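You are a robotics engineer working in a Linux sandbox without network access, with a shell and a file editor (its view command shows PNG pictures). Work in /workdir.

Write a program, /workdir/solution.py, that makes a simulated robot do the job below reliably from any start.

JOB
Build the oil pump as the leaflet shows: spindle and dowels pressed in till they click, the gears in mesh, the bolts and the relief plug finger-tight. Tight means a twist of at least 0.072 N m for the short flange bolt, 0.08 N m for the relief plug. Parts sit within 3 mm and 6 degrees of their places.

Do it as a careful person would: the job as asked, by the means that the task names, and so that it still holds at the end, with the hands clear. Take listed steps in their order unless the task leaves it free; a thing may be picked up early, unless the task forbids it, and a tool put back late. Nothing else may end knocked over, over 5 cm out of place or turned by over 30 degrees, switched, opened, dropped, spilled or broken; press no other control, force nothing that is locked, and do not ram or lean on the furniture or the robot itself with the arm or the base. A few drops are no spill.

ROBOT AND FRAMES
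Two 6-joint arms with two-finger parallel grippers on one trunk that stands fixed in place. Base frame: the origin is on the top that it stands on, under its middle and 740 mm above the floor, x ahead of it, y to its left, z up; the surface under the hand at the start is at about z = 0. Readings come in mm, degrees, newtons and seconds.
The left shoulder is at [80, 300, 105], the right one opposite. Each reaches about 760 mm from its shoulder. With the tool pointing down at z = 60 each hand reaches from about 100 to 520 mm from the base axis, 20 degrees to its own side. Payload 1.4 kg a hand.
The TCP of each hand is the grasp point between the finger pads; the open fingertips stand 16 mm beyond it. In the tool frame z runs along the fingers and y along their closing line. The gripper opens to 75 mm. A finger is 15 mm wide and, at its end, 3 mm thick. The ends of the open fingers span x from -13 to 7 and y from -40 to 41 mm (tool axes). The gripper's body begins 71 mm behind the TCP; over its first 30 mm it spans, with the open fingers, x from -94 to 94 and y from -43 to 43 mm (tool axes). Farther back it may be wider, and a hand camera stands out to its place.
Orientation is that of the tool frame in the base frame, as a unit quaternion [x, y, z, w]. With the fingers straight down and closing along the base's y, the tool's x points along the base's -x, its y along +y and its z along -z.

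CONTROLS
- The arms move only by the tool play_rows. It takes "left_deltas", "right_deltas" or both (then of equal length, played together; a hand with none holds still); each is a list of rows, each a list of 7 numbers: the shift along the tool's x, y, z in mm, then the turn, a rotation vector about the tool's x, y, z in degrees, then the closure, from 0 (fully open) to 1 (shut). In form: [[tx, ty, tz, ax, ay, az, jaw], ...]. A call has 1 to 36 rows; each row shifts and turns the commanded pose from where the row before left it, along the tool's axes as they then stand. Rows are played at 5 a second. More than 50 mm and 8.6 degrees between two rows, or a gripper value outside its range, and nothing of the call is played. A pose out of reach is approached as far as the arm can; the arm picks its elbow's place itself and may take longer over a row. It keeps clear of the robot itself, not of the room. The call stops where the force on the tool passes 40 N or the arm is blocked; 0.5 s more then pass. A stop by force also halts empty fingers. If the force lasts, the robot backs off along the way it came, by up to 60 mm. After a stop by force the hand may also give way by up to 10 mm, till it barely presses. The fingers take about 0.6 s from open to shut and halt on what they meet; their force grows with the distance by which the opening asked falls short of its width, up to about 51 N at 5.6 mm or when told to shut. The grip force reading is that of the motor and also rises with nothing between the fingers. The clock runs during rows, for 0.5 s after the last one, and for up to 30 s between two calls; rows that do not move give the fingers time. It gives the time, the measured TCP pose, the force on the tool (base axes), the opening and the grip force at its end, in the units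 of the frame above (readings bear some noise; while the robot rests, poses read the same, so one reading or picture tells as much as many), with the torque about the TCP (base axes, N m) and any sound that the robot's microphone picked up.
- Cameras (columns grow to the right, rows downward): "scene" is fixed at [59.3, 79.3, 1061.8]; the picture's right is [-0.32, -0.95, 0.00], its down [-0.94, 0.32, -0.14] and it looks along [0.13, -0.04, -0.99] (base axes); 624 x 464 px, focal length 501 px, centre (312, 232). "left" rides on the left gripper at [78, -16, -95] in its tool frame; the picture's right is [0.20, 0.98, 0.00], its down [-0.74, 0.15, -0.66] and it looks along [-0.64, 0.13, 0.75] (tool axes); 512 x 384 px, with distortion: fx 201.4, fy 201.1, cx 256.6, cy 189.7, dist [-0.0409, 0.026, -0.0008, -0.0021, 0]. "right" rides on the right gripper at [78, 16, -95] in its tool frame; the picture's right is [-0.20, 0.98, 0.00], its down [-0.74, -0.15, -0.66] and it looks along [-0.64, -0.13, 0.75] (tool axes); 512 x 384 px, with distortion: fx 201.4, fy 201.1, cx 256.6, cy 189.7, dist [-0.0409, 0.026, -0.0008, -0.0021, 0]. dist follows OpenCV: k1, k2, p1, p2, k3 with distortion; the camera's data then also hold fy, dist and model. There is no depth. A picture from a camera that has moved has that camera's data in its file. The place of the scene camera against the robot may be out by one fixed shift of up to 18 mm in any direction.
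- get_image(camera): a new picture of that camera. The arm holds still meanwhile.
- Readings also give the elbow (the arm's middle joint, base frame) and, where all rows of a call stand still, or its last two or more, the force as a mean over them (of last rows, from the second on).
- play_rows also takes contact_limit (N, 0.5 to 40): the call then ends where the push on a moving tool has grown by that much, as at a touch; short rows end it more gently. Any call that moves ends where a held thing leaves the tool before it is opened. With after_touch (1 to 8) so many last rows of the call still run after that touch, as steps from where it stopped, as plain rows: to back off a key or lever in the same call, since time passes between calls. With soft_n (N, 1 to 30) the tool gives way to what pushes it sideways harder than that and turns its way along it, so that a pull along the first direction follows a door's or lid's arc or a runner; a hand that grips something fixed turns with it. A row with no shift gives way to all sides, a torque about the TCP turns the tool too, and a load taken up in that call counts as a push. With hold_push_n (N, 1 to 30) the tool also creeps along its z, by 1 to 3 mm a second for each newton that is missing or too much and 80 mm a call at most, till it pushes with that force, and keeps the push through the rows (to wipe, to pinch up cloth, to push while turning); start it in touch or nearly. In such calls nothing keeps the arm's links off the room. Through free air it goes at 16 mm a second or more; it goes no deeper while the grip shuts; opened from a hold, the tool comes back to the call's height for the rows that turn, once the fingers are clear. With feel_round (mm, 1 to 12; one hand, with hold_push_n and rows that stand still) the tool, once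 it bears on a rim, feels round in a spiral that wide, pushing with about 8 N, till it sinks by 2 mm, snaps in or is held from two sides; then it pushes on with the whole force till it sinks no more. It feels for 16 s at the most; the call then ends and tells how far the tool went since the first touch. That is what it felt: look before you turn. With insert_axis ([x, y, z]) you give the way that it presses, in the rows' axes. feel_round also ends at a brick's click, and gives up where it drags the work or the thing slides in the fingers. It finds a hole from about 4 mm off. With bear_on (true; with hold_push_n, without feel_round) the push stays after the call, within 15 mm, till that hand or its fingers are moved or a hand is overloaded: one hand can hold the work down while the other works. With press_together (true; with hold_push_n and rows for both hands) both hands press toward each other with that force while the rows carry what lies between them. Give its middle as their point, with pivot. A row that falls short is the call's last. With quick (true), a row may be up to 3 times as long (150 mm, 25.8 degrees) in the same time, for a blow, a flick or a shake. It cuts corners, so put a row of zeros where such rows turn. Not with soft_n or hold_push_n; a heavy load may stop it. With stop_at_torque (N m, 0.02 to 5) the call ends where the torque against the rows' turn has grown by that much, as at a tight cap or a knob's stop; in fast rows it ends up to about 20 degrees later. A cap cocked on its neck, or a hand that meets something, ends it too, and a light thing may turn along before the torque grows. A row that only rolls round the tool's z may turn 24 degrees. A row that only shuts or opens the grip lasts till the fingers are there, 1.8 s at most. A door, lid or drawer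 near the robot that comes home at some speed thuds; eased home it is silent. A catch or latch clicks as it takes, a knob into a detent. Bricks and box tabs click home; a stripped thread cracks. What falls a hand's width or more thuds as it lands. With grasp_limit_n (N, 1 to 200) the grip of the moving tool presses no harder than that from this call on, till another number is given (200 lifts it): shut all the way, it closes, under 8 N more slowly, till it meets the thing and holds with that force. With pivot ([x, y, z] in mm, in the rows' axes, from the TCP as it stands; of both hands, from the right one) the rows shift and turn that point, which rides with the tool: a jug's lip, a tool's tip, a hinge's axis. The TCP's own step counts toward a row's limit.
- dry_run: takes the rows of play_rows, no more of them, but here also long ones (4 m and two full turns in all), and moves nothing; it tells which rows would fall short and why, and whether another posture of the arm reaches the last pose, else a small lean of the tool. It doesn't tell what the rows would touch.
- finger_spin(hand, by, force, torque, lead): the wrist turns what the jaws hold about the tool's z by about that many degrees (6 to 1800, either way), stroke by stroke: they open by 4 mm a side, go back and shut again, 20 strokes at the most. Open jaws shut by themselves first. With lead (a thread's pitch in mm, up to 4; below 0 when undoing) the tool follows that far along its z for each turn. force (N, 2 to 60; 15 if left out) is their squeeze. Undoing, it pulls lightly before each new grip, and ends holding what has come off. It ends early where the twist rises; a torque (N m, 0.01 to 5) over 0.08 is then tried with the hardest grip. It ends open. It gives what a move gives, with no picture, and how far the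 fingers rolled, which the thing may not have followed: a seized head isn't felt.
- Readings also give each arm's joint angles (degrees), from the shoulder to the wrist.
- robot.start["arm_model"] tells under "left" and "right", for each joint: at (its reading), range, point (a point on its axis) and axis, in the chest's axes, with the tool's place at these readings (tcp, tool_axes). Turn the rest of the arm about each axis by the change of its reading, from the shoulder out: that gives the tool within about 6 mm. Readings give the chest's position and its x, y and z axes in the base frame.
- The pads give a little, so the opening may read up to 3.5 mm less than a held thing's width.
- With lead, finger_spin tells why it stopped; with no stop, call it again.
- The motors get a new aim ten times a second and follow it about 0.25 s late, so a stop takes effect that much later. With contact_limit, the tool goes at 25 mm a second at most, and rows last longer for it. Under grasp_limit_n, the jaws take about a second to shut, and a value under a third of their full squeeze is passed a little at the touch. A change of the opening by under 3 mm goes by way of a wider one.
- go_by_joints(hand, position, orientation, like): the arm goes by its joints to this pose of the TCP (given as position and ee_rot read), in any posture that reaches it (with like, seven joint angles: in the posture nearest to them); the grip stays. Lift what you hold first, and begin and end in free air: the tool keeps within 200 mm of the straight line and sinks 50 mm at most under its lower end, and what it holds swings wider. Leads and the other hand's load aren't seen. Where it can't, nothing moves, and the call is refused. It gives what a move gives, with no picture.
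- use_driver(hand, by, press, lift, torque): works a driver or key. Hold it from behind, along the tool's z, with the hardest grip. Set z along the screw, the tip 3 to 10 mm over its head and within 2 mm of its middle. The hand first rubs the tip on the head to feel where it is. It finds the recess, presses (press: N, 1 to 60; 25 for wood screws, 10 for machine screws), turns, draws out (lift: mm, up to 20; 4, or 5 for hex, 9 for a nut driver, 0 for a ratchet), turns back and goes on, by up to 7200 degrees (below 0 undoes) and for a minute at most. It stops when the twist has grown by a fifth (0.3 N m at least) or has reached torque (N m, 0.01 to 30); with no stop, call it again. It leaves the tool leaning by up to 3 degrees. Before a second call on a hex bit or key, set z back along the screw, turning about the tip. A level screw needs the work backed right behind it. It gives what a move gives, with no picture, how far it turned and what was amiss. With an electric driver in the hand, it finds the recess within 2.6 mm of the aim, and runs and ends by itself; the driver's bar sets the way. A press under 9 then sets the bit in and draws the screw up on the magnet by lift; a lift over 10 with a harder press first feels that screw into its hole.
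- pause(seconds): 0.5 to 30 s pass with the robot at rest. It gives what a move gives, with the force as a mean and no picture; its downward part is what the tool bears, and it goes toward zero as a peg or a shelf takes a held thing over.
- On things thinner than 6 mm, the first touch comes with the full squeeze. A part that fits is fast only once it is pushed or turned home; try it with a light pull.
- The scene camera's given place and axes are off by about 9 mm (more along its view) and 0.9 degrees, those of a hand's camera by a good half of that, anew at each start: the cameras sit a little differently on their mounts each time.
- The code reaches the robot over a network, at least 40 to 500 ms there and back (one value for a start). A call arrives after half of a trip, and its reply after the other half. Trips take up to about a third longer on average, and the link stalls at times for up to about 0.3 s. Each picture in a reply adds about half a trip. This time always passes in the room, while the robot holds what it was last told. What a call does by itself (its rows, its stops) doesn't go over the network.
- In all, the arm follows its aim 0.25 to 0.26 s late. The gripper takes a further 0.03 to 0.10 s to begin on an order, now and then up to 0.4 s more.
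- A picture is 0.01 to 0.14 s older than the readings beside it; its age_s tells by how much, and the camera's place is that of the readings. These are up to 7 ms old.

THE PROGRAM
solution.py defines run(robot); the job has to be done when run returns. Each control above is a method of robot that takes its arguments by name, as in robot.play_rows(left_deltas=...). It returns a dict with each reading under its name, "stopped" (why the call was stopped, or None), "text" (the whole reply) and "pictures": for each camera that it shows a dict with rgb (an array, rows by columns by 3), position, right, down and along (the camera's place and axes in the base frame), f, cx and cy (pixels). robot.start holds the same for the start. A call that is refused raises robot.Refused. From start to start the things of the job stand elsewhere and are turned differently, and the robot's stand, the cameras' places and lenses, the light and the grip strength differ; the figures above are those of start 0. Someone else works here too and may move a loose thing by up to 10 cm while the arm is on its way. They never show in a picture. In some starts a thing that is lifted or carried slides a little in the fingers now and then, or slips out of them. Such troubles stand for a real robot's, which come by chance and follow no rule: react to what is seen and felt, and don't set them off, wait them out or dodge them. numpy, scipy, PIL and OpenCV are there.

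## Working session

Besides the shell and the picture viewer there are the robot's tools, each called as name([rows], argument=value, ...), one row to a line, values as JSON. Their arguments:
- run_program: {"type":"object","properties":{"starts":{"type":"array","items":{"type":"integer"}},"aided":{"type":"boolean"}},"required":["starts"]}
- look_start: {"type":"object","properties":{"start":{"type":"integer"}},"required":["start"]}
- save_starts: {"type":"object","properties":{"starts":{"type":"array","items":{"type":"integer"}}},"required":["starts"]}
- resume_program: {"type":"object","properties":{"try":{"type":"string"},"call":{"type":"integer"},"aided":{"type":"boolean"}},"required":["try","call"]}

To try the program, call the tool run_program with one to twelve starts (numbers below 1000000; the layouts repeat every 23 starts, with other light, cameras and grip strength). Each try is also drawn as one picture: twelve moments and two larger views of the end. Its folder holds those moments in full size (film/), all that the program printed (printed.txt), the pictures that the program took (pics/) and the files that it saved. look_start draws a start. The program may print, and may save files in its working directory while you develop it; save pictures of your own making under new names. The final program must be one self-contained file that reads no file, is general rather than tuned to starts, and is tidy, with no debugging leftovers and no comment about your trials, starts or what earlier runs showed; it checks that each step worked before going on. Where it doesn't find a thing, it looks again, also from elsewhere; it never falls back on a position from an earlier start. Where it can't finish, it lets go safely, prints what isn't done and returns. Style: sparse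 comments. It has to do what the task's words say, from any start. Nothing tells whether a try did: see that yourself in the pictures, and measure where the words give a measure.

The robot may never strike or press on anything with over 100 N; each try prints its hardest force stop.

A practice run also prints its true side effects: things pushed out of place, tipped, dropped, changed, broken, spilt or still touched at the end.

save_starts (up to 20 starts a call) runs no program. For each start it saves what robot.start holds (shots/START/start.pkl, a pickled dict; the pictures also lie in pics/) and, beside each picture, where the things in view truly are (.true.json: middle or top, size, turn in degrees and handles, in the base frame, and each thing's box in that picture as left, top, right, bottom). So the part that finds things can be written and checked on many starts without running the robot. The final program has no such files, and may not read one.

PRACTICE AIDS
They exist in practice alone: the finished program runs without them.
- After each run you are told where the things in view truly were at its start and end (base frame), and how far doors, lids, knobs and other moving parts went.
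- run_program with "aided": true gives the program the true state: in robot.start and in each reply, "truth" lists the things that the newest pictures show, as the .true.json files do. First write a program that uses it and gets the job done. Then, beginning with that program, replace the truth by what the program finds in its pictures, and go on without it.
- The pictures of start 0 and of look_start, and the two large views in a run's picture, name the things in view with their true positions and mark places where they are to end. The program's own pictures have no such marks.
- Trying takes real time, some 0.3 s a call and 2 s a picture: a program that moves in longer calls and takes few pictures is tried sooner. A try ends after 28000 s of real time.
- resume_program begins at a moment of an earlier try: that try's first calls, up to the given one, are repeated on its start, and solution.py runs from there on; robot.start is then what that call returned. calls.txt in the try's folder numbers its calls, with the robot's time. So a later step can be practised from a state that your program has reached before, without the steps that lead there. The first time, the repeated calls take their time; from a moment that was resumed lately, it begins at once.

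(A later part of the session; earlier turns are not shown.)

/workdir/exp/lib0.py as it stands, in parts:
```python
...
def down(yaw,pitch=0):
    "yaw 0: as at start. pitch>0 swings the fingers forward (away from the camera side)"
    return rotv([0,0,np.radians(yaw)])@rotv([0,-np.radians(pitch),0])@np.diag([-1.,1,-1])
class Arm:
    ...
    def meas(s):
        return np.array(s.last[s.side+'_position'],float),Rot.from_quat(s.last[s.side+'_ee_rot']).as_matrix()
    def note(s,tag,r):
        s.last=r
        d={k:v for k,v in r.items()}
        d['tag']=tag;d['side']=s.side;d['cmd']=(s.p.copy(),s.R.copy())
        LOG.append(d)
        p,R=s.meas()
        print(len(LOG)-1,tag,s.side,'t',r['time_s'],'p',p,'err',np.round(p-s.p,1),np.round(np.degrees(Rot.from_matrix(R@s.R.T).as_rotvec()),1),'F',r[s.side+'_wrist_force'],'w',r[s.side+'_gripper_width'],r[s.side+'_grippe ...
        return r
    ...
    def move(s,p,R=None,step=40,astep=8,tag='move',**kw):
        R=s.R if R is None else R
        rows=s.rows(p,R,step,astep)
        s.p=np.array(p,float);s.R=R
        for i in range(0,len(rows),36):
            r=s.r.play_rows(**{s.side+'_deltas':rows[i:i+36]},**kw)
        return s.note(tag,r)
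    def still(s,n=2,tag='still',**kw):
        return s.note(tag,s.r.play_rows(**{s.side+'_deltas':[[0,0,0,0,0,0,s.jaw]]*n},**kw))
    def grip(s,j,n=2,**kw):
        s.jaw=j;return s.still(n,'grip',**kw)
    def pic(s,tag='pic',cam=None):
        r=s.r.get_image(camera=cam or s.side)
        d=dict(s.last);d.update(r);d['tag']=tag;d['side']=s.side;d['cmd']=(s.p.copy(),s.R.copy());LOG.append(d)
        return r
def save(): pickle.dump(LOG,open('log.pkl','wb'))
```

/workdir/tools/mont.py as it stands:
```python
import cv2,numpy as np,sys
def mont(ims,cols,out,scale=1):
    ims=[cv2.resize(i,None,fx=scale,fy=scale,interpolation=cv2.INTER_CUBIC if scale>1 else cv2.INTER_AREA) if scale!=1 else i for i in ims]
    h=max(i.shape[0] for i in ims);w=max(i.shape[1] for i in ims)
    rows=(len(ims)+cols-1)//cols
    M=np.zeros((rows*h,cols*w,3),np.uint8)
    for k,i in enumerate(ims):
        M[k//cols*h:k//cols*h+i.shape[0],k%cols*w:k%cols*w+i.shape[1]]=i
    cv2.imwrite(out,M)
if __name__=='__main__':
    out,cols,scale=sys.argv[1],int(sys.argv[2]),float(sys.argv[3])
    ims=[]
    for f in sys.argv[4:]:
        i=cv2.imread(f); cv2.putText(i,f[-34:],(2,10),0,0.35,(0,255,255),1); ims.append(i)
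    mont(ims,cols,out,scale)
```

View /workdir/v/a.png

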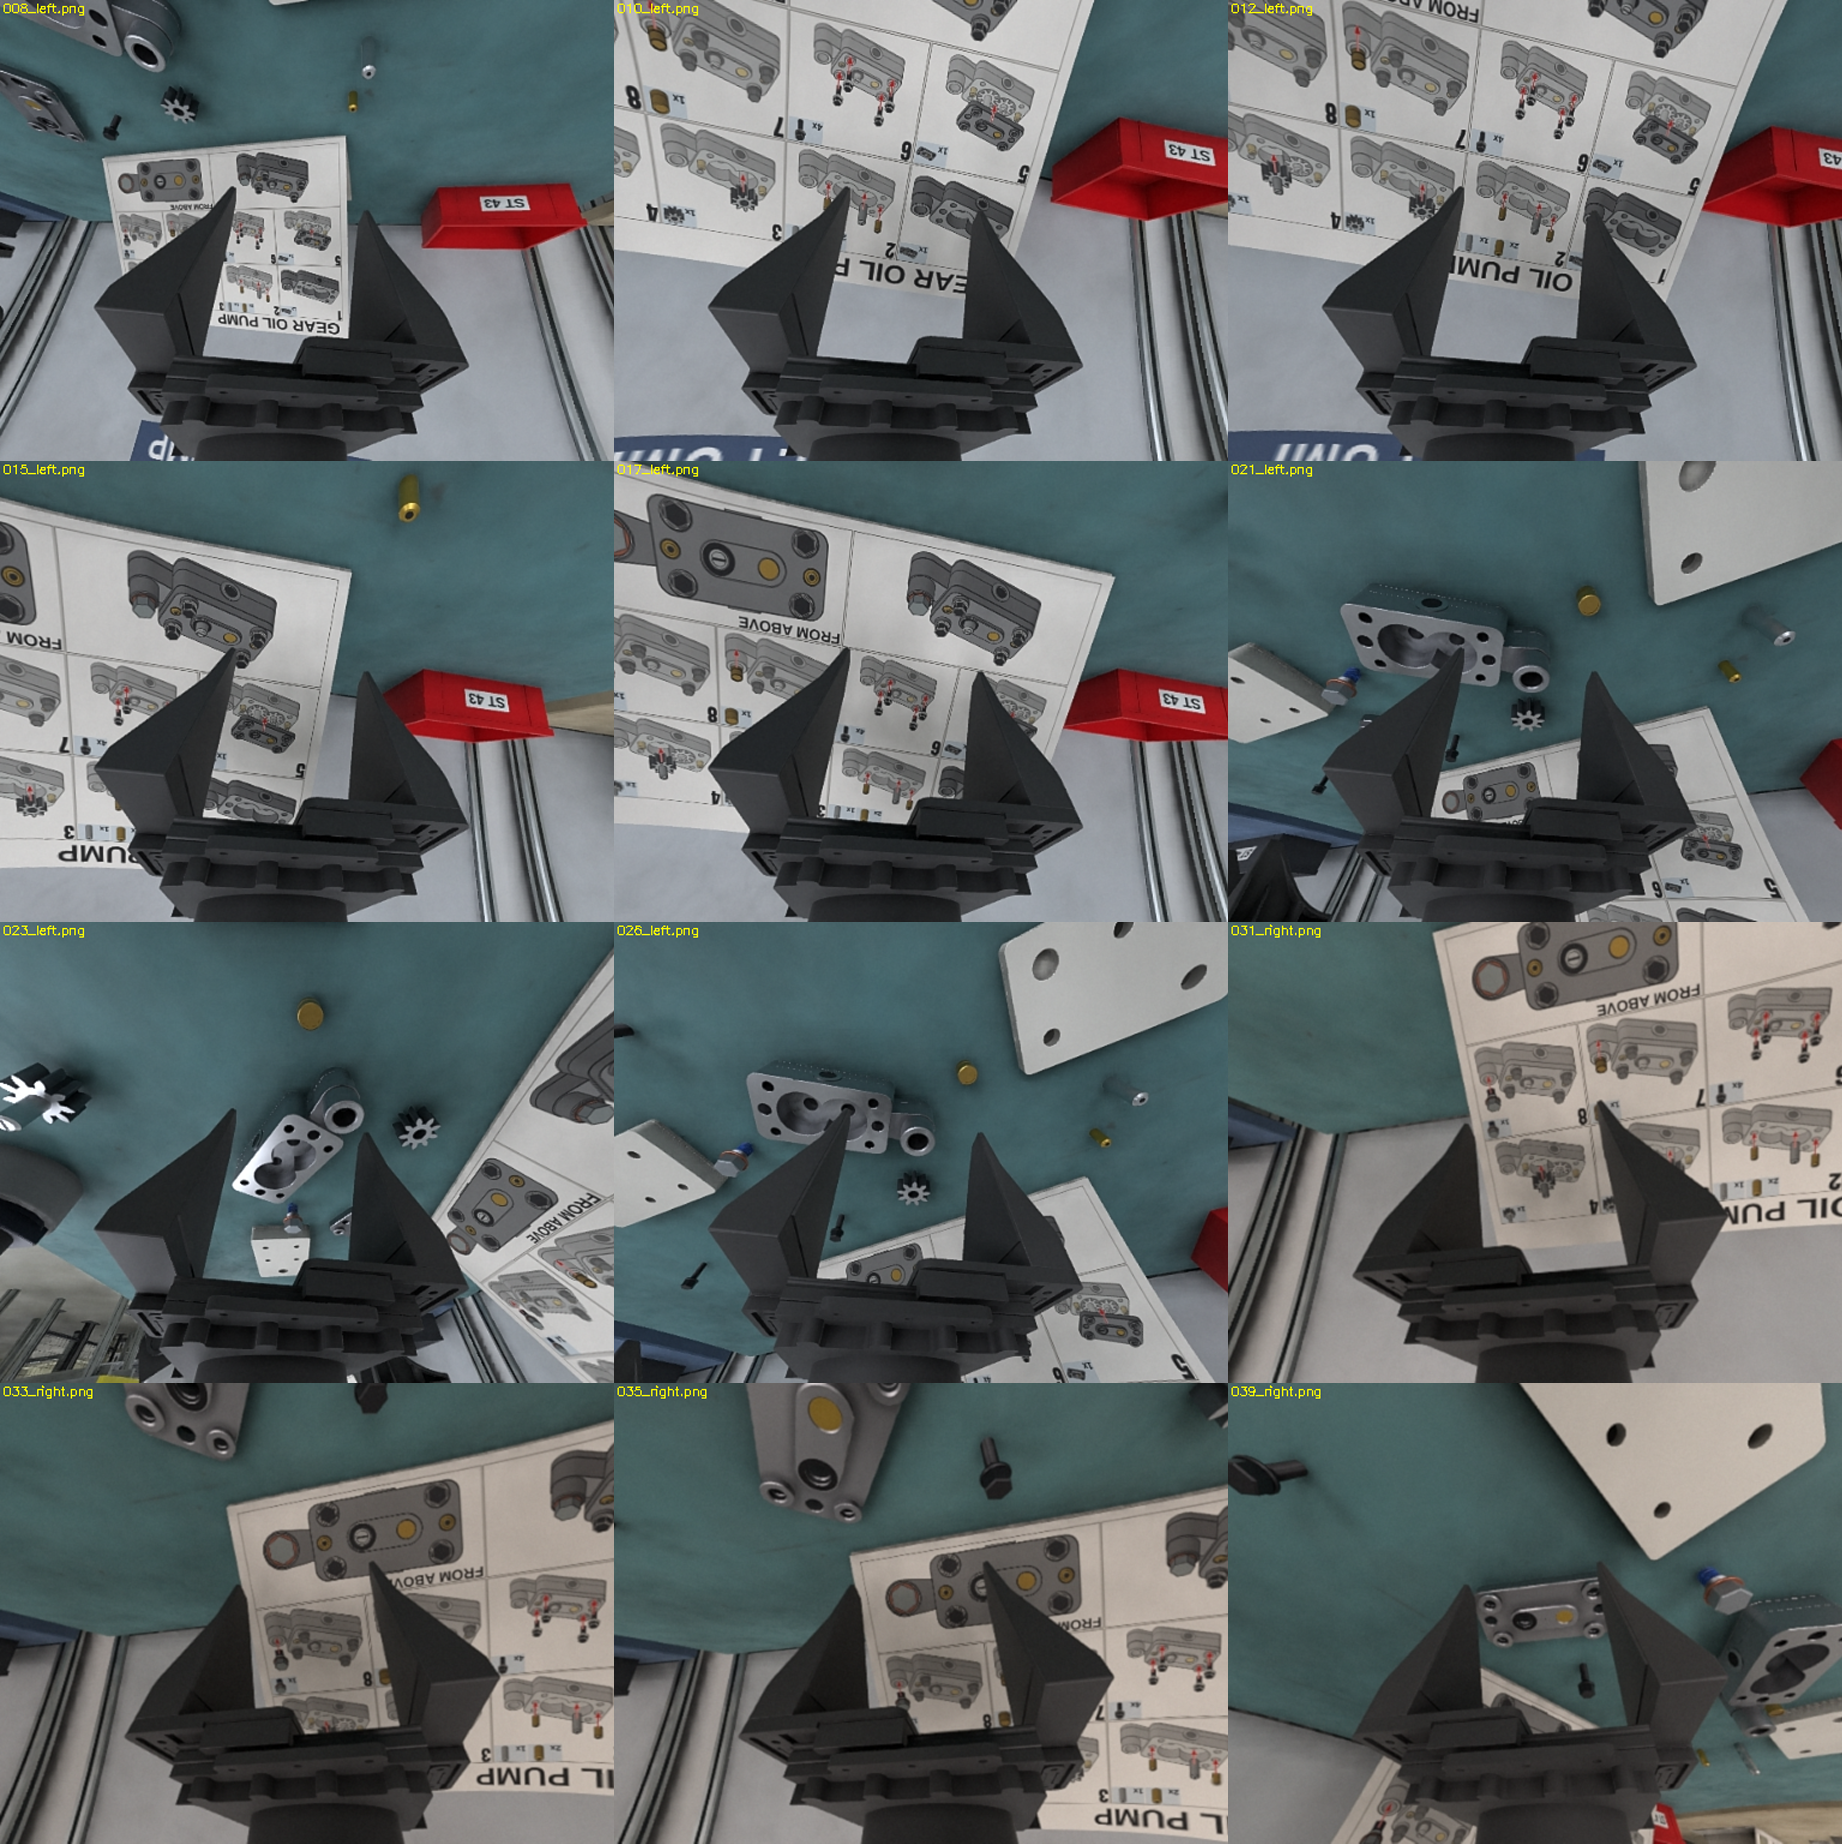

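```bash
cd /workdir; python3 - <<'E'
import cv2,sys
sys.path.insert(0,'tools')
from mont import mont
d='runs/007_start0/pics/'
def crop(f,x0,y0,x1,y1,s): return cv2.resize(cv2.imread(d+f)[y0:y1,x0:x1][::-1,::-1],None,fx=s,fy=s,interpolation=cv2.INTER_CUBIC)
mont([crop('012_left.png',0,20,440,240,2.1),crop('017_left.png',0,10,400,200,2.3),crop('031_right.png',170,0,512,240,2),crop('021_left.png',60,80,330,230,3.3)],2,'v/a.png')
E
```

```text
(no output)
```

View /workdir/v/a.png

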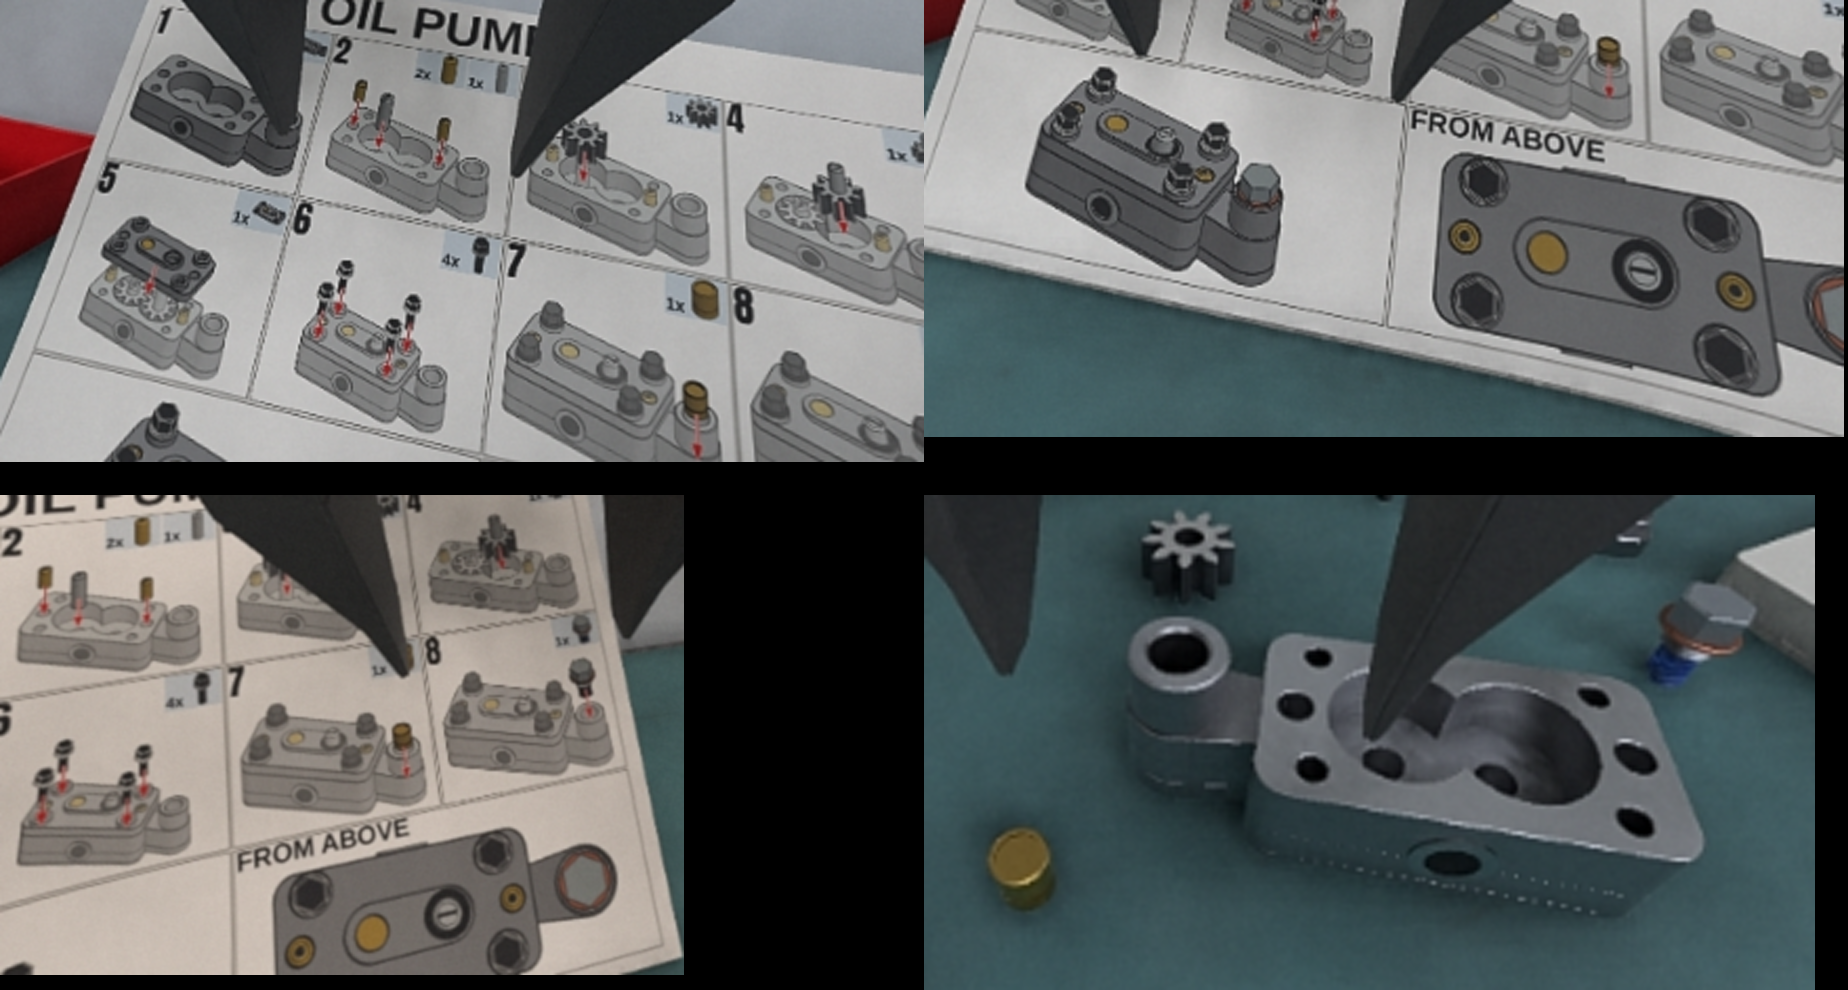

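```bash
cd /workdir
python3 - <<'E'
import pickle,numpy as np
from scipy.spatial.transform import Rotation as Rot
np.set_printoptions(precision=3,suppress=True,linewidth=150)
def fk(m,q):
    R=np.eye(3);t=np.zeros(3);P=[];A=[]
    for i in range(7):
        a=np.array(m['axis'][i]);p=np.array(m['point'][i])
        if i==2: continue
        a/=np.linalg.norm(a)
        P.append(R@p+t);A.append(R@a)
        Ri=Rot.from_rotvec(a*np.radians(q[i]-m['at'][i])).as_matrix()
        t=t+R@(p-Ri@p);R=R@Ri
    return R@m['tcp']+t,R@np.array(m['tool_axes']).T,np.array(P),np.array(A)
for side in('left','right'):
    o=[]
    for s in range(80):
        m=pickle.load(open(f'shots/{s}/start.pkl','rb'))['arm_model'][side]
        p,R,P,A=fk(m,[0,0,0,90,90,90,0]);o.append(np.vstack([p,R,P,A]))
    print(side,np.hstack([np.mean(o,0),np.std(o,0)]),m['range'])
st=pickle.load(open('shots/0/start.pkl','rb'))
for d in pickle.load(open('runs/007_start0/log.pkl','rb'))[::4]:
    s=d['side'];p,R,_,_=fk(st['arm_model'][s],d[s+'_joint angles'])
    print(s,d[s+'_joint angles'],p+[0,0,105]-d[s+'_position'],np.degrees(Rot.from_matrix(R@Rot.from_quat(d[s+'_ee_rot']).as_matrix().T).as_rotvec()))
for side in('left','right'):
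  o=[]
  for s in range(80):
    d=pickle.load(open(f'shots/{s}/start.pkl','rb'));c=d['pictures'][side]
    m=d['arm_model'][side];R=np.array(m['tool_axes']).T;p=np.array(m['tcp'])+[0,0,105]
    o.append(np.r_[R.T@(c['position']-p),R.T@c['right'],R.T@c['down'],R.T@c['along'],c['f'],c['fy'],c['cx'],c['cy'],c['dist']])
  print(np.mean(o,0),np.std(o,0),sep='\n')
E
```

```text
left [[280.986 300.002  83.728   0.032   0.033   0.032]
 [ -1.      0.      0.      0.      0.      0.   ]
 [ -0.      1.      0.      0.      0.      0.   ]
 [ -0.      0.     -1.      0.      0.      0.   ]
 [ 60.    300.    -40.9     0.      0.      0.   ]
 [ 80.001 299.965  -0.      0.      0.04    0.   ]
 [ 79.985 299.973 264.028   0.032   0.029   0.031]
 [324.99  299.98  324.031   0.037   0.031   0.032]
 [364.482 299.994 250.034   0.03    0.037   0.039]
 [324.985 300.001 214.735   0.034   0.031   0.038]
 [  0.      0.     -1.      0.      0.      0.   ]
 [ -0.      1.      0.      0.      0.      0.   ]
 [ -0.      1.      0.      0.      0.      0.   ]
 [ -0.      1.      0.      0.      0.      0.   ]
 [  1.      0.      0.      0.      0.      0.   ]
 [ -0.     -0.      1.      0.      0.      0.   ]] [[-148.0, 173.0], [-88.0, 118.0], [0.0, 0.0], [2.0, 175.0], [-88.0, 88.0], [2.0, 178.0], [-118.0, 118.0]]
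right [[ 280.989 -300.001   83.729    0.033    0.033    0.034]
 [  -1.       0.      -0.       0.       0.       0.   ]
 [   0.       1.       0.       0.       0.       0.   ]
 [   0.       0.      -1.       0.       0.       0.   ]
 [  60.    -300.     -40.9      0.       0.       0.   ]
 [  80.001 -299.978   -0.       0.       0.043    0.   ]
 [  79.987 -299.977  264.034    0.032    0.031    0.027]
 [ 324.992 -299.978  324.032    0.033    0.032    0.036]
 [ 364.483 -299.999  250.029    0.034    0.034    0.038]
 [ 324.983 -299.994  214.727    0.03     0.037    0.032]
 [   0.       0.       1.       0.       0.       0.   ]
 [   0.       1.       0.       0.       0.       0.   ]
 [   0.       1.      -0.       0.       0.       0.   ]
 [   0.       1.      -0.       0.       0.       0.   ]
 [  -1.       0.       0.       0.       0.       0.   ]
 [  -0.       0.      -1.       0.       0.       0.   ]] [[-148.0, 173.0], [-88.0, 118.0], [0.0, 0.0], [2.0, 175.0], [-88.0, 88.0], [2.0, 178.0], [-118.0, 118.0]]
left [0.4, 25.8, 0.0, 74.5, 80.6, 90.0, 0.5] [ 0.01  -0.195  0.206] [ 0.009 -0.023 -0.015]
left [9.2, -11.2, 0.0, 102.8, 63.8, 85.5, -9.7] [-0.275 -0.238  0.352] [-0.08  -0.117  0.039]
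left [17.2, 36.6, 0.0, 38.3, 77.0, 98.1, 14.9] [ 0.174 -0.513  0.06 ] [-0.005 -0.086 -0.033]
left [10.2, 14.7, 0.0, 89.1, 45.2, 95.1, 8.9] [-0.13   0.349 -0.45 ] [0.109 0.053 0.028]
left [35.8, 12.7, 0.0, 98.8, 68.5, 90.5, 1.6] [ 0.147 -0.081  0.132] [-0.001 -0.054 -0.011]
left [35.8, 21.1, 0.0, 86.0, 82.8, 89.8, 1.4] [-0.197 -0.362  0.017] [-0.041 -0.071 -0.059]
right [28.4, 48.9, 0.0, 15.6, 88.2, 101.9, 22.1] [-0.124  0.122  0.123] [ 0.003 -0.011 -0.034]
right [32.3, 20.9, 0.0, 90.8, 42.5, 103.6, 25.7] [ 0.129 -0.019  0.386] [-0.071  0.016  0.026]
right [27.7, 23.3, 0.0, 92.9, 64.1, 90.0, -30.3] [-0.16  -0.369  0.19 ] [-0.134  0.016  0.007]
right [43.9, 9.4, 0.0, 101.1, 70.0, 89.6, 1.0] [0.048 0.279 0.111] [ 0.079 -0.04  -0.02 ]
right [-8.9, -0.8, 0.0, 107.4, 73.8, 90.3, -12.2] [ 0.299  0.249 -0.008] [ 0.007 -0.001  0.097]
right [-8.9, -0.8, 0.0, 107.4, 73.9, 90.3, -12.1] [-0.219  0.19   0.171] [ 0.025 -0.018 -0.002]
[ 77.741 -16.125 -94.563   0.203   0.979  -0.     -0.739   0.153  -0.657  -0.643   0.133   0.754 201.4   201.1   256.6   189.7    -0.041   0.026
  -0.001  -0.002   0.   ]
[0.624 0.572 0.369 0.001 0.    0.001 0.001 0.001 0.001 0.001 0.001 0.001 0.    0.    0.    0.    0.    0.    0.    0.    0.   ]
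[ 77.914  16.114 -95.548  -0.203   0.979  -0.     -0.739  -0.153  -0.657  -0.643  -0.133   0.754 201.4   201.1   256.6   189.7    -0.041   0.026
  -0.001  -0.002   0.   ]
[0.304 0.326 0.171 0.001 0.    0.001 0.001 0.001 0.001 0.001 0.001 0.001 0.    0.    0.    0.    0.    0.    0.    0.    0.   ]
```

```bash
cd /workdir; mkdir -p src; cat > src/a_kin.py <<'E'
import itertools
import math

import cv2
import numpy as np
from scipy import ndimage, optimize
from scipy.spatial.transform import Rotation

DEG = math.pi / 180
UP = np.array([0.0, 0.0, 1.0])
FLIP = np.diag([-1.0, 1.0, -1.0])
SIDES = ("left", "right")


# ---------------------------------------------------------------- geometry

def rot(vector):
    return cv2.Rodrigues(np.array(vector, float))[0]


def rot_z(angle):
    c, s = math.cos(angle), math.sin(angle)
    return np.array([[c, -s, 0.0], [s, c, 0.0], [0.0, 0.0, 1.0]])


def rot_log(matrix):
    return Rotation.from_matrix(matrix).as_rotvec()


def frame(position=(0, 0, 0), rotation=None):
    out = np.eye(4)
    out[:3, 3] = position
    if rotation is not None:
        out[:3, :3] = rotation
    return out


def inverse(pose):
    return frame(-pose[:3, :3].T @ pose[:3, 3], pose[:3, :3].T)


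def apply(pose, points):
    return np.asarray(points, float) @ pose[:3, :3].T + pose[:3, 3]


def shifted(pose, by):
    return frame(pose[:3, 3] + by, pose[:3, :3])


def twist(six):
    return frame(six[:3], rot(six[3:6]))


def unit(vector):
    return vector / (np.linalg.norm(vector, axis=-1, keepdims=True) + 1e-12)


def length(vector):
    return np.linalg.norm(vector, axis=-1)


def wrap(angle, period=2 * math.pi):
    return (angle + period / 2) % period - period / 2


def heading(pose):
    return math.atan2(pose[1, 0], pose[0, 0])


def hand_down(position, yaw, lean=0.0):
    """Tool pose whose camera looks towards yaw; lean swings the fingers that way."""
    return frame(position, rot_z(yaw) @ rot([0, -lean, 0]) @ FLIP)


# -------------------------------------------------------------- kinematics

BASES = {"left": np.array([60.0, 300.0, 0.0]), "right": np.array([60.0, -300.0, 0.0])}
LINKS = np.array([[0, 0, 105], [20, 0, 0], [0, 0, 264], [-60, 0, 245], [0, 0, 74], [0, 0, 0.0]])
JOINT_AXES = np.array([[0, 0, 1], [0, 1, 0], [0, 1, 0], [0, 1, 0], [-1, 0, 0], [0, 0, -1.0]])
WRIST_TO_TCP = np.array([44.0, 0.0, 166.3])
JOINT_LOW = np.array([-148, -88, 2, -88, -88, -118]) * DEG
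JOINT_HIGH = np.array([148, 118, 175, 88, 88, 118]) * DEG


def joints_from_reading(side, angles):
    sign = 1 if side == "left" else -1
    a = np.array(angles, float)
    return np.array([-sign * a[0], a[1], a[3], a[4], sign * (a[5] - 90), sign * a[6]]) * DEG


def link_frames(side, joints):
    """Frames of the six links and of the tool, for one posture or a stack of them."""
    joints = np.asarray(joints, float)
    pose = np.broadcast_to(frame(BASES[side]), joints.shape[:-1] + (4, 4))
    frames = []
    for k, axis in enumerate(JOINT_AXES):
        main = int(np.argmax(abs(axis)))
        i, j = (main + 1) % 3, (main + 2) % 3
        angle = joints[..., k] * axis[main]
        step = np.broadcast_to(frame(LINKS[k]), pose.shape).copy()
        step[..., i, i] = step[..., j, j] = np.cos(angle)
        step[..., j, i] = np.sin(angle)
        step[..., i, j] = -np.sin(angle)
        pose = pose @ step
        frames.append(pose)
    return np.stack(frames + [pose @ frame(WRIST_TO_TCP)], axis=-3)


def forward(side, joints):
    return link_frames(side, joints)[..., 6, :, :]


def solve_joints(side, pose):
    """The elbow-up posture for a tool pose, or None beyond the arm's length."""
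    wrist = apply(pose, -WRIST_TO_TCP) - BASES[side]
    yaw = math.atan2(wrist[1], wrist[0])
    r = rot_z(-yaw) @ pose[:3, :3] @ FLIP
    pitch = math.atan2(r[0, 2], r[2, 2])
    roll = -math.asin(max(-1.0, min(1.0, r[1, 2])))
    spin = math.atan2(r[1, 0], r[1, 1])
    out = math.hypot(wrist[0], wrist[1]) + 74 * math.sin(pitch) - 20
    up = wrist[2] + 74 * math.cos(pitch) - 105
    upper, fore = 264.0, math.hypot(60, 245)
    cosine = (out * out + up * up - upper * upper - fore * fore) / (2 * upper * fore)
    if abs(cosine) >= 1:
        return None
    bend = math.acos(cosine)
    shoulder = math.atan2(out, up) - math.atan2(fore * math.sin(bend), upper + fore * cosine)
    elbow = bend + math.atan2(60, 245)
    return np.array([yaw, shoulder, elbow, math.pi + pitch - shoulder - elbow, roll, spin])


def joint_margin(joints):
    if joints is None:
        return -1.0
    return float(min((joints - JOINT_LOW).min(), (JOINT_HIGH - joints).min()))
E
python3 - <<'E'
exec(open('src/a_kin.py').read())
import pickle
np.set_printoptions(precision=2,suppress=True,linewidth=150)
for d in pickle.load(open('runs/007_start0/log.pkl','rb')):
    s=d['side']
    if not d['pictures']: continue
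    q=joints_from_reading(s,d[s+'_joint angles']);T=forward(s,q)
    c=d['pictures'][s]
    Rc=np.array([c['right'],c['down'],c['along']]).T
    sg=1 if s=='left' else -1
    Rm=np.array([[0.203*sg,0.979,0],[-0.739,0.153*sg,-0.657],[-0.643,0.133*sg,0.754]]).T
    Rt=Rc@Rm.T
    print(s,T[:3,3]-d[s+'_position'],rot_log(T[:3,:3]@Rotation.from_quat(d[s+'_ee_rot']).as_matrix().T)/DEG,abs(solve_joints(s,T)-q).max()<1e-9, Rt.T@(c['position']-d[s+'_position']),c['age_s'])
# reach table
for z in (15,30,50,70,90,110,130):
    o=[]
    for yaw in (0,60,90,110):
        ok=[r for r in range(40,650,2) if joint_margin(solve_joints('left',hand_down([60+r,300,z],yaw*DEG)))>0]
        o.append((yaw,min(ok),max(ok)))
    print(z,o)
L=pickle.load(open('layouts.pkl','rb'))
for k in range(23):
    o=[]
    for t in L[k]:
        if any(w in t['name'] for w in('holder','leaflet','bin')): continue
        d=[length(np.array(t['centre'][:2])-BASES[s][:2]) for s in SIDES]
        if min(d)>430 or min(d)<130 or 'body' in t['name']: o.append((t['name'].split()[-1],int(d[0]),int(d[1])))
    print(k,o)
E
```

```text
left [-0.44 -0.15 -0.23] [-0.06 -0.01  0.04] True [ 77.28 -15.66 -94.42] 0.026
left [ 0.18 -0.47 -0.05] [-0.   -0.08 -0.03] True [ 73.87 -16.11 -97.3 ] 0.029
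left [-0.13 -0.1  -0.41] [-0.01 -0.01 -0.02] True [ 79.68 -15.94 -88.11] 0.03
left [-0.1   0.39 -0.53] [0.11 0.06 0.03] True [ 77.54 -15.07 -96.63] 0.039
left [ 0.12  0.2  -0.36] [ 0.05 -0.   -0.02] True [ 76.11 -16.14 -95.32] 0.017
left [ 0.17 -0.05  0.07] [ 0.   -0.05 -0.01] True [ 77.28 -14.95 -94.7 ] 0.034
left [0.44 0.07 0.34] [-0.11 -0.06  0.06] True [ 78.36 -15.12 -94.33] 0.037
left [-0.18 -0.32 -0.05] [-0.04 -0.06 -0.06] True [ 77.04 -15.61 -94.85] 0.02
right [-0.09  0.16  0.09] [ 0.01 -0.02 -0.04] True [ 77.64  15.94 -96.21] 0.037
right [-0.33  0.3  -0.4 ] [-0.03  0.07  0.04] True [ 77.64  15.88 -95.71] 0.025
right [ 0.13 -0.    0.35] [-0.06  0.01  0.02] True [ 78.08  15.75 -95.19] 0.023
right [-0.18 -0.36  0.14] [-0.13  0.01  0.  ] True [ 78.28  16.22 -95.92] 0.027
right [ 0.09 -0.35 -0.17] [-0.09  0.05 -0.03] True [ 77.77  15.75 -95.65] 0.041
right [ 0.09  0.37 -0.17] [ 0.05 -0.06 -0.17] True [ 78.24  16.41 -95.91] 0.04
right [-0.22  0.21  0.12] [ 0.03 -0.03 -0.01] True [ 78.22  15.71 -95.95] 0.038
right [-0.22  0.21  0.12] [ 0.03 -0.03 -0.01] True [ 78.12  15.72 -95.95] 0.027
right [-0.22  0.21  0.12] [ 0.03 -0.03 -0.01] True [ 78.11  15.71 -95.96] 0.018
15 [(0, 40, 466), (60, 40, 488), (90, 40, 508), (110, 40, 524)]
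30 [(0, 40, 460), (60, 40, 480), (90, 40, 502), (110, 40, 518)]
50 [(0, 40, 450), (60, 40, 470), (90, 40, 492), (110, 40, 506)]
70 [(0, 40, 436), (60, 40, 456), (90, 40, 478), (110, 48, 494)]
90 [(0, 40, 420), (60, 40, 442), (90, 54, 462), (110, 70, 478)]
110 [(0, 44, 402), (60, 58, 422), (90, 76, 442), (110, 94, 458)]
130 [(0, 70, 376), (60, 84, 396), (90, 104, 418), (110, 120, 434)]
0 [('body', 328, 425), ('bolt', 492, 440)]
1 [('body', 456, 214)]
2 [('body', 330, 593), ('cover', 433, 468), ('dowel', 524, 956), ('dowel', 117, 681)]
3 [('body', 274, 633), ('gear', 111, 553), ('plunger', 116, 647)]
4 [('body', 523, 271), ('bolt', 549, 452)]
5 [('body', 319, 376), ('spindle', 124, 476)]
6 [('body', 399, 230), ('plunger', 439, 499), ('plug', 545, 115)]
7 [('body', 483, 373)]
8 [('body', 452, 282), ('plug', 497, 119)]
9 [('body', 248, 456), ('spindle', 97, 677), ('plug', 463, 516)]
10 [('body', 375, 370), ('plunger', 434, 466), ('bolt', 484, 127)]
11 [('body', 292, 532), ('gear', 434, 502), ('bolt', 504, 466)]
12 [('body', 527, 327), ('bolt', 493, 470), ('bolt', 481, 528)]
13 [('body', 230, 380), ('spindle', 465, 832)]
14 [('body', 261, 438), ('gear', 459, 911), ('cover', 538, 482), ('dowel', 123, 502)]
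15 [('body', 324, 586), ('dowel', 103, 545), ('bolt', 446, 529), ('dowel', 78, 601)]
16 [('body', 264, 531), ('gear', 507, 963), ('spindle', 518, 783), ('plug', 474, 571)]
17 [('body', 447, 400), ('gear', 117, 581)]
18 [('body', 316, 312), ('plunger', 99, 549), ('bolt', 442, 500)]
19 [('body', 378, 236), ('bolt', 586, 93), ('plunger', 471, 443), ('dowel', 487, 503)]
20 [('body', 490, 377)]
21 [('body', 377, 435), ('plunger', 436, 567)]
22 [('body', 494, 194)]
```

```bash
cd /workdir; python3 - <<'E'
exec(open('src/a_kin.py').read())
import pickle,sys
sys.path.insert(0,'tools')
from mont import mont
ims=[]
best=[]
for s in range(80):
    d=pickle.load(open(f'shots/{s}/start.pkl','rb'));c=d['pictures']['scene']
    for side in SIDES:
        T=forward(side,joints_from_reading(side,d[side+'_joint angles']))
        v=c['position']-apply(T,[0,0,-80]);el=math.degrees(math.asin(v[2]/length(v)));az=math.degrees(math.atan2(v[1],v[0]))
        if el<45: best.append((s,side,int(el),int(az),round(c['f']/length(v),2)))
print(best)
for s,side in [(2,'left'),(25,'left'),(13,'left'),(16,'left'),(48,'left'),(71,'left')]:
    d=pickle.load(open(f'shots/{s}/start.pkl','rb'));c=d['pictures']['scene']
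    T=forward(side,joints_from_reading(side,d[side+'_joint angles']))
    Rc=np.array([c['right'],c['down'],c['along']])
    def pr(P):
        X=(apply(T,P)-c['position'])@Rc.T;return X[...,:2]/X[...,2:]*c['f']+[c['cx'],c['cy']]
    m=pr([0,0,-90]);k=3.2
    M=np.array([[k,0,300-k*m[0]],[0,k,300-k*m[1]]])
    im=cv2.warpAffine((255*(c['rgb'][...,::-1]/255.)**0.6).astype(np.uint8),M,(600,600),flags=cv2.INTER_CUBIC)
    def q(P): return tuple((pr(P)*k+M[:,2]).astype(int))
    for P in([0,0,0],[0,37.5,16],[0,-37.5,16],[78,-16,-95],[-44,0,-166],[-44,0,-71]): cv2.circle(im,q(P),3,(0,0,255),-1)
    B=[[94,43,-71],[94,-43,-71],[-94,-43,-71],[-94,43,-71]]
    cv2.polylines(im,[np.array([q(b) for b in B])],True,(0,255,255),1)
    B=[[-1,94,-71],[-1,-94,-71],[-87,-94,-71],[-87,94,-71]]
    cv2.polylines(im,[np.array([q(b) for b in B])],True,(255,0,255),1)
    ims.append(im)
mont(ims,3,'v/a.png')
E
```

```text
[(2, 'left', 16, 130, np.float64(0.53)), (2, 'right', 10, 114, np.float64(0.35)), (4, 'right', 34, 128, np.float64(0.49)), (13, 'left', 29, -134, np.float64(0.58)), (13, 'right', 38, -173, np.float64(0.74)), (14, 'left', 36, -134, np.float64(0.56)), (16, 'left', 31, -146, np.float64(0.56)), (16, 'right', 35, 170, np.float64(0.63)), (19, 'left', 35, -118, np.float64(0.32)), (19, 'right', 44, -133, np.float64(0.4)), (25, 'left', 12, 131, np.float64(0.53)), (25, 'right', 7, 115, np.float64(0.35)), (26, 'left', 42, 138, np.float64(0.49)), (26, 'right', 31, 120, np.float64(0.38)), (27, 'right', 35, 119, np.float64(0.45)), (33, 'left', 33, -125, np.float64(0.55)), (37, 'left', 30, -124, np.float64(0.34)), (37, 'right', 39, -141, np.float64(0.42)), (38, 'left', 35, -135, np.float64(0.58)), (38, 'right', 43, -178, np.float64(0.71)), (41, 'left', 33, -127, np.float64(0.44)), (41, 'right',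 44, -154, np.float64(0.56)), (42, 'left', 40, 162, np.float64(0.7)), (42, 'right', 27, 126, np.float64(0.51)), (48, 'left', 40, -129, np.float64(0.42)), (49, 'left', 34, -136, np.float64(0.55)), (49, 'right', 42, -177, np.float64(0.67)), (54, 'left', 40, 176, np.float64(0.71)), (54, 'right', 31, 135, np.float64(0.57)), (59, 'left', 36, -130, np.float64(0.59)), (60, 'left', 27, -134, np.float64(0.56)), (60, 'right', 35, -170, np.float64(0.71)), (62, 'left', 30, 65, np.float64(0.53)), (62, 'right', 21, 74, np.float64(0.37)), (65, 'left', 36, 164, np.float64(0.68)), (65, 'right', 25, 129, np.float64(0.51)), (71, 'left', 12, 130, np.float64(0.53)), (71, 'right', 7, 114, np.float64(0.35)), (72, 'left', 20, 130, np.float64(0.49)), (72, 'right', 14, 117, np.float64(0.36))]
```

View /workdir/v/a.png

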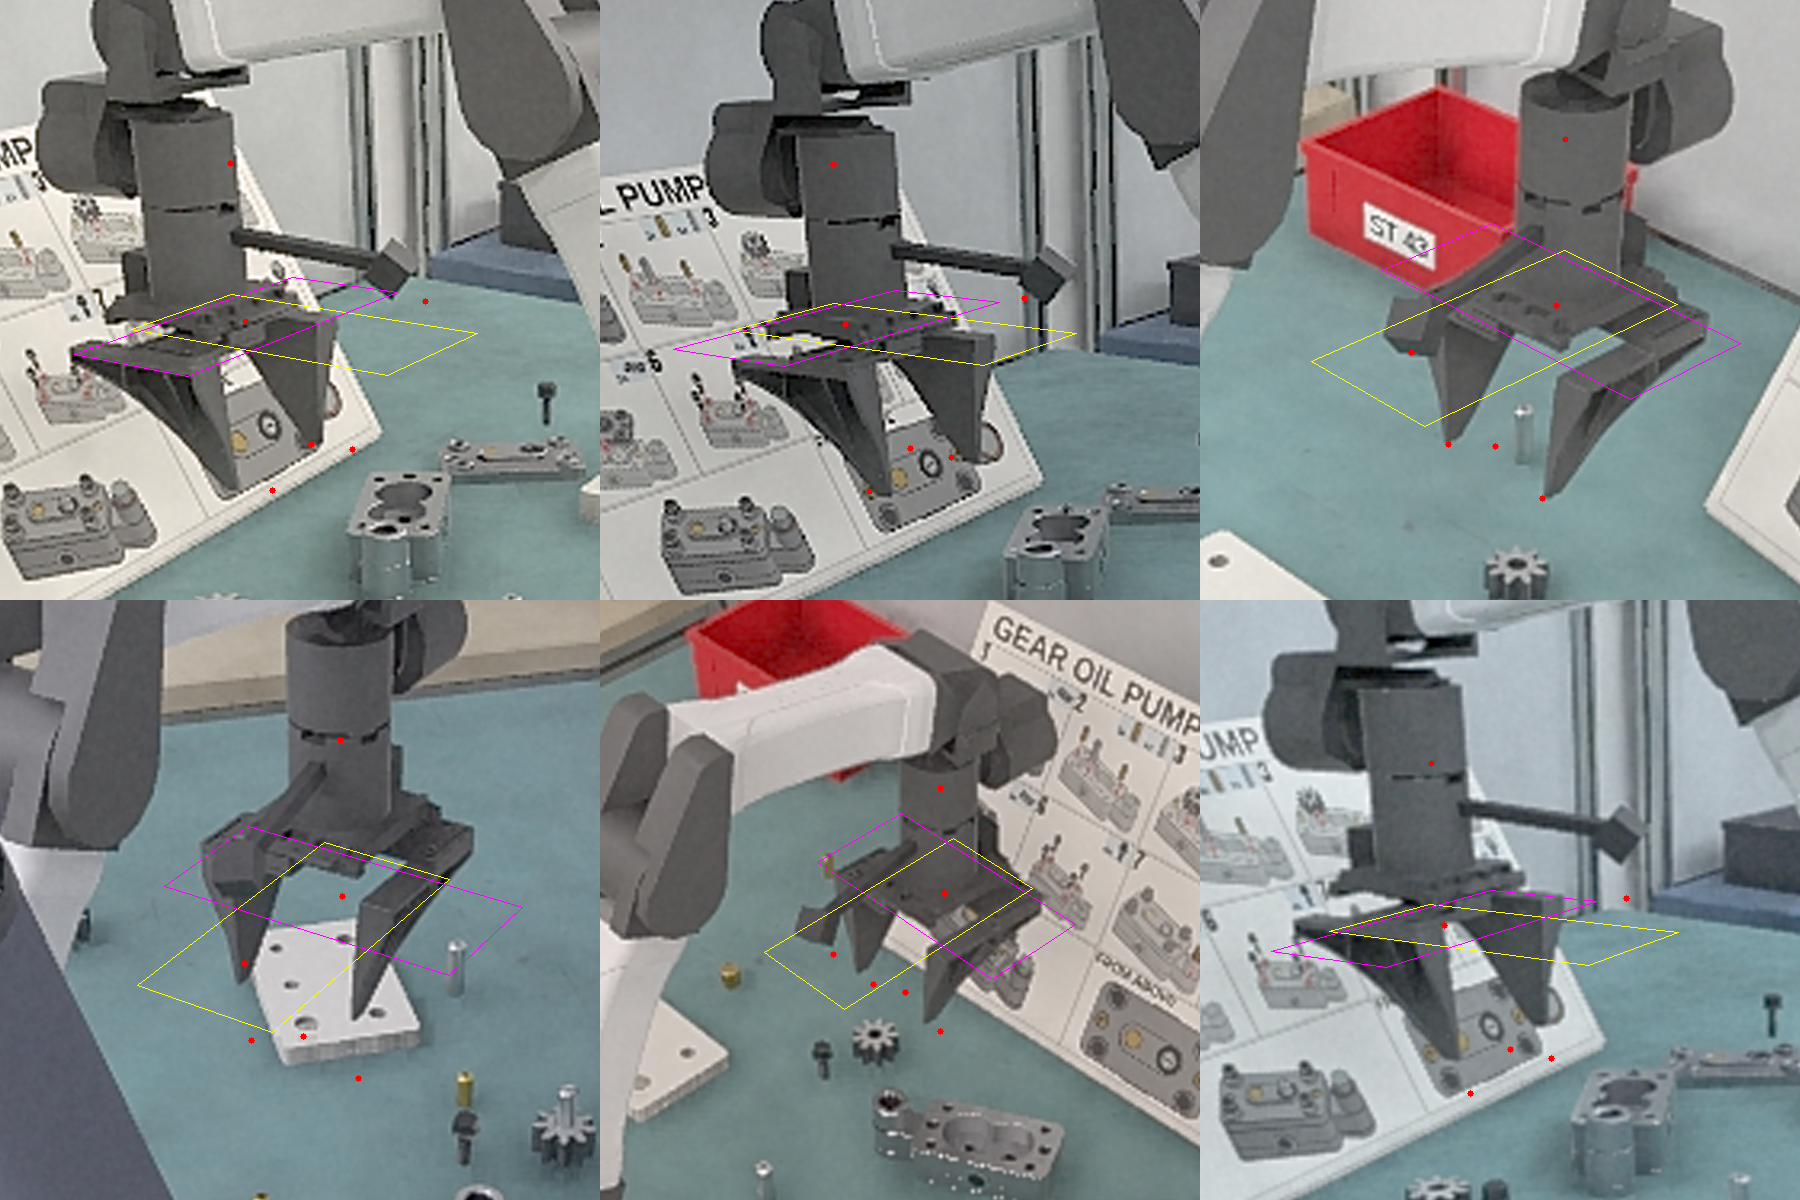

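```bash
cd /workdir; cat >> exp/lib0.py <<'E'
import builtins
_out=open('out.txt','w')
def print(*a,**k): builtins.print(*a,**k,file=_out,flush=True)
E
cat > exp/e2.py <<'E'
def run(robot):
    t0=time.time()
    L=Arm(robot,'left');R=Arm(robot,'right')
    try:
        L.move([330,200,120],down(-20))
        for i in range(4): L.note('pause',robot.pause(seconds=0.5))
        for i in range(3): L.still()
        for i in range(10): L.move(L.p+[0.3,0,0],tag='x')
        for i in range(10): L.move(L.p+[0,0.3,0],tag='y')
        for i in range(6): L.move(L.p+[0,-1,0],tag='-y')
        for i in range(6): L.move(L.p+[0,0,-1],tag='-z')
        for i in range(6): L.move(L.p+[0,0,1],tag='z')
        L.move([430,400,100],down(20))
        for i in range(6):
            r=L.pic();print(r['pictures']['left']['position'],r.keys())
        for i in range(3): L.note('pause',robot.pause(seconds=0.5))
        for i in range(3): L.still()
        L.grip(0.9)
        L.move([400,420,50]);L.still()
        r=L.move([400,420,0],step=2,contact_limit=4.0);print(r['text'])
        L.p=L.meas()[0]
        L.still();L.still()
        L.move(L.p+[0,0,10]);L.still()
        r=L.still(15,hold_push_n=10.0);print(r['text'])
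        L.p=L.meas()[0]
        L.still();L.still()
        for i in range(8): L.move(L.p+[0,0,-2],tag='press')
        L.still();L.still()
        L.move(L.p+[0,0,50]);L.still()
    finally:
        save();print(time.time()-t0)
E
cat exp/lib0.py exp/e2.py > solution.py
```

```text
(no output)
```

run_program(starts=[0])

```text
start 0: the program ran to its end; ended at 82 s after 82 calls; force stops 0; side effects: none; picture: runs/008_start0/film.png
truly, at the start (base frame, mm): oil pump body middle [286.0, 61.0, 25.0], turned 56.0 degrees; idler gear middle [399.0, 70.0, 10.0], turned -169.0 degrees; drive gear middle [109.0, 110.0, 28.0], turned -106.0 degrees; pump cover middle [393.0, -125.0, 8.0], turned -35.0 degrees; relief plunger middle [294.0, 165.0, 9.0], turned 41.0 degrees; idler spindle middle [360.0, 287.0, 20.0], turned -42.0 degrees; dowel middle [413.0, 274.0, 12.0], turned -38.0 degrees; short flange bolt middle [425.0, -298.0, 18.0], turned 163.0 degrees; short flange bolt middle [101.0, -105.0, 18.0], turned -94.0 degrees; short flange bolt middle [166.0, -62.0, 18.0], turned -35.0 degrees; short flange bolt middle [416.0, -41.0, 18.0], turned -70.0 degrees; relief plug middle [283.0, -67.0, 18.0], turned 83.0 degrees; pump parts holder middle [270.0, 280.0, 7.0], turned -90.0 degrees; short bolt holder middle [265.0, -190.0, 11.0], turned -90.0 degrees; leaflet middle [581.0, 59.0, 133.0], turned -87.0 degrees; red bench bin middle [690.0, 530.0, 38.0], turned -88.0 degrees
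truly, at the end (base frame, mm): oil pump body middle [286.0, 61.0, 25.0], turned 56.0 degrees; idler gear middle [399.0, 70.0, 10.0], turned -169.0 degrees; drive gear middle [109.0, 110.0, 28.0], turned -106.0 degrees; pump cover middle [393.0, -125.0, 8.0], turned -35.0 degrees; relief plunger middle [294.0, 165.0, 9.0], turned 41.0 degrees; idler spindle middle [360.0, 287.0, 20.0], turned -42.0 degrees; dowel middle [413.0, 274.0, 12.0], turned -38.0 degrees; short flange bolt middle [425.0, -298.0, 18.0], turned 163.0 degrees; short flange bolt middle [101.0, -105.0, 18.0], turned -94.0 degrees; short flange bolt middle [166.0, -62.0, 18.0], turned -35.0 degrees; short flange bolt middle [416.0, -41.0, 18.0], turned -70.0 degrees; relief plug middle [283.0, -67.0, 18.0], turned 83.0 degrees; pump parts holder middle [270.0, 280.0, 7.0], turned -90.0 degrees; short bolt holder middle [265.0, -190.0, 11.0], turned -90.0 degrees; red bench bin middle [690.0, 530.0, 38.0], turned -88.0 degrees; leaflet middle [581.0, 59.0, 133.0], turned -87.0 degrees
```

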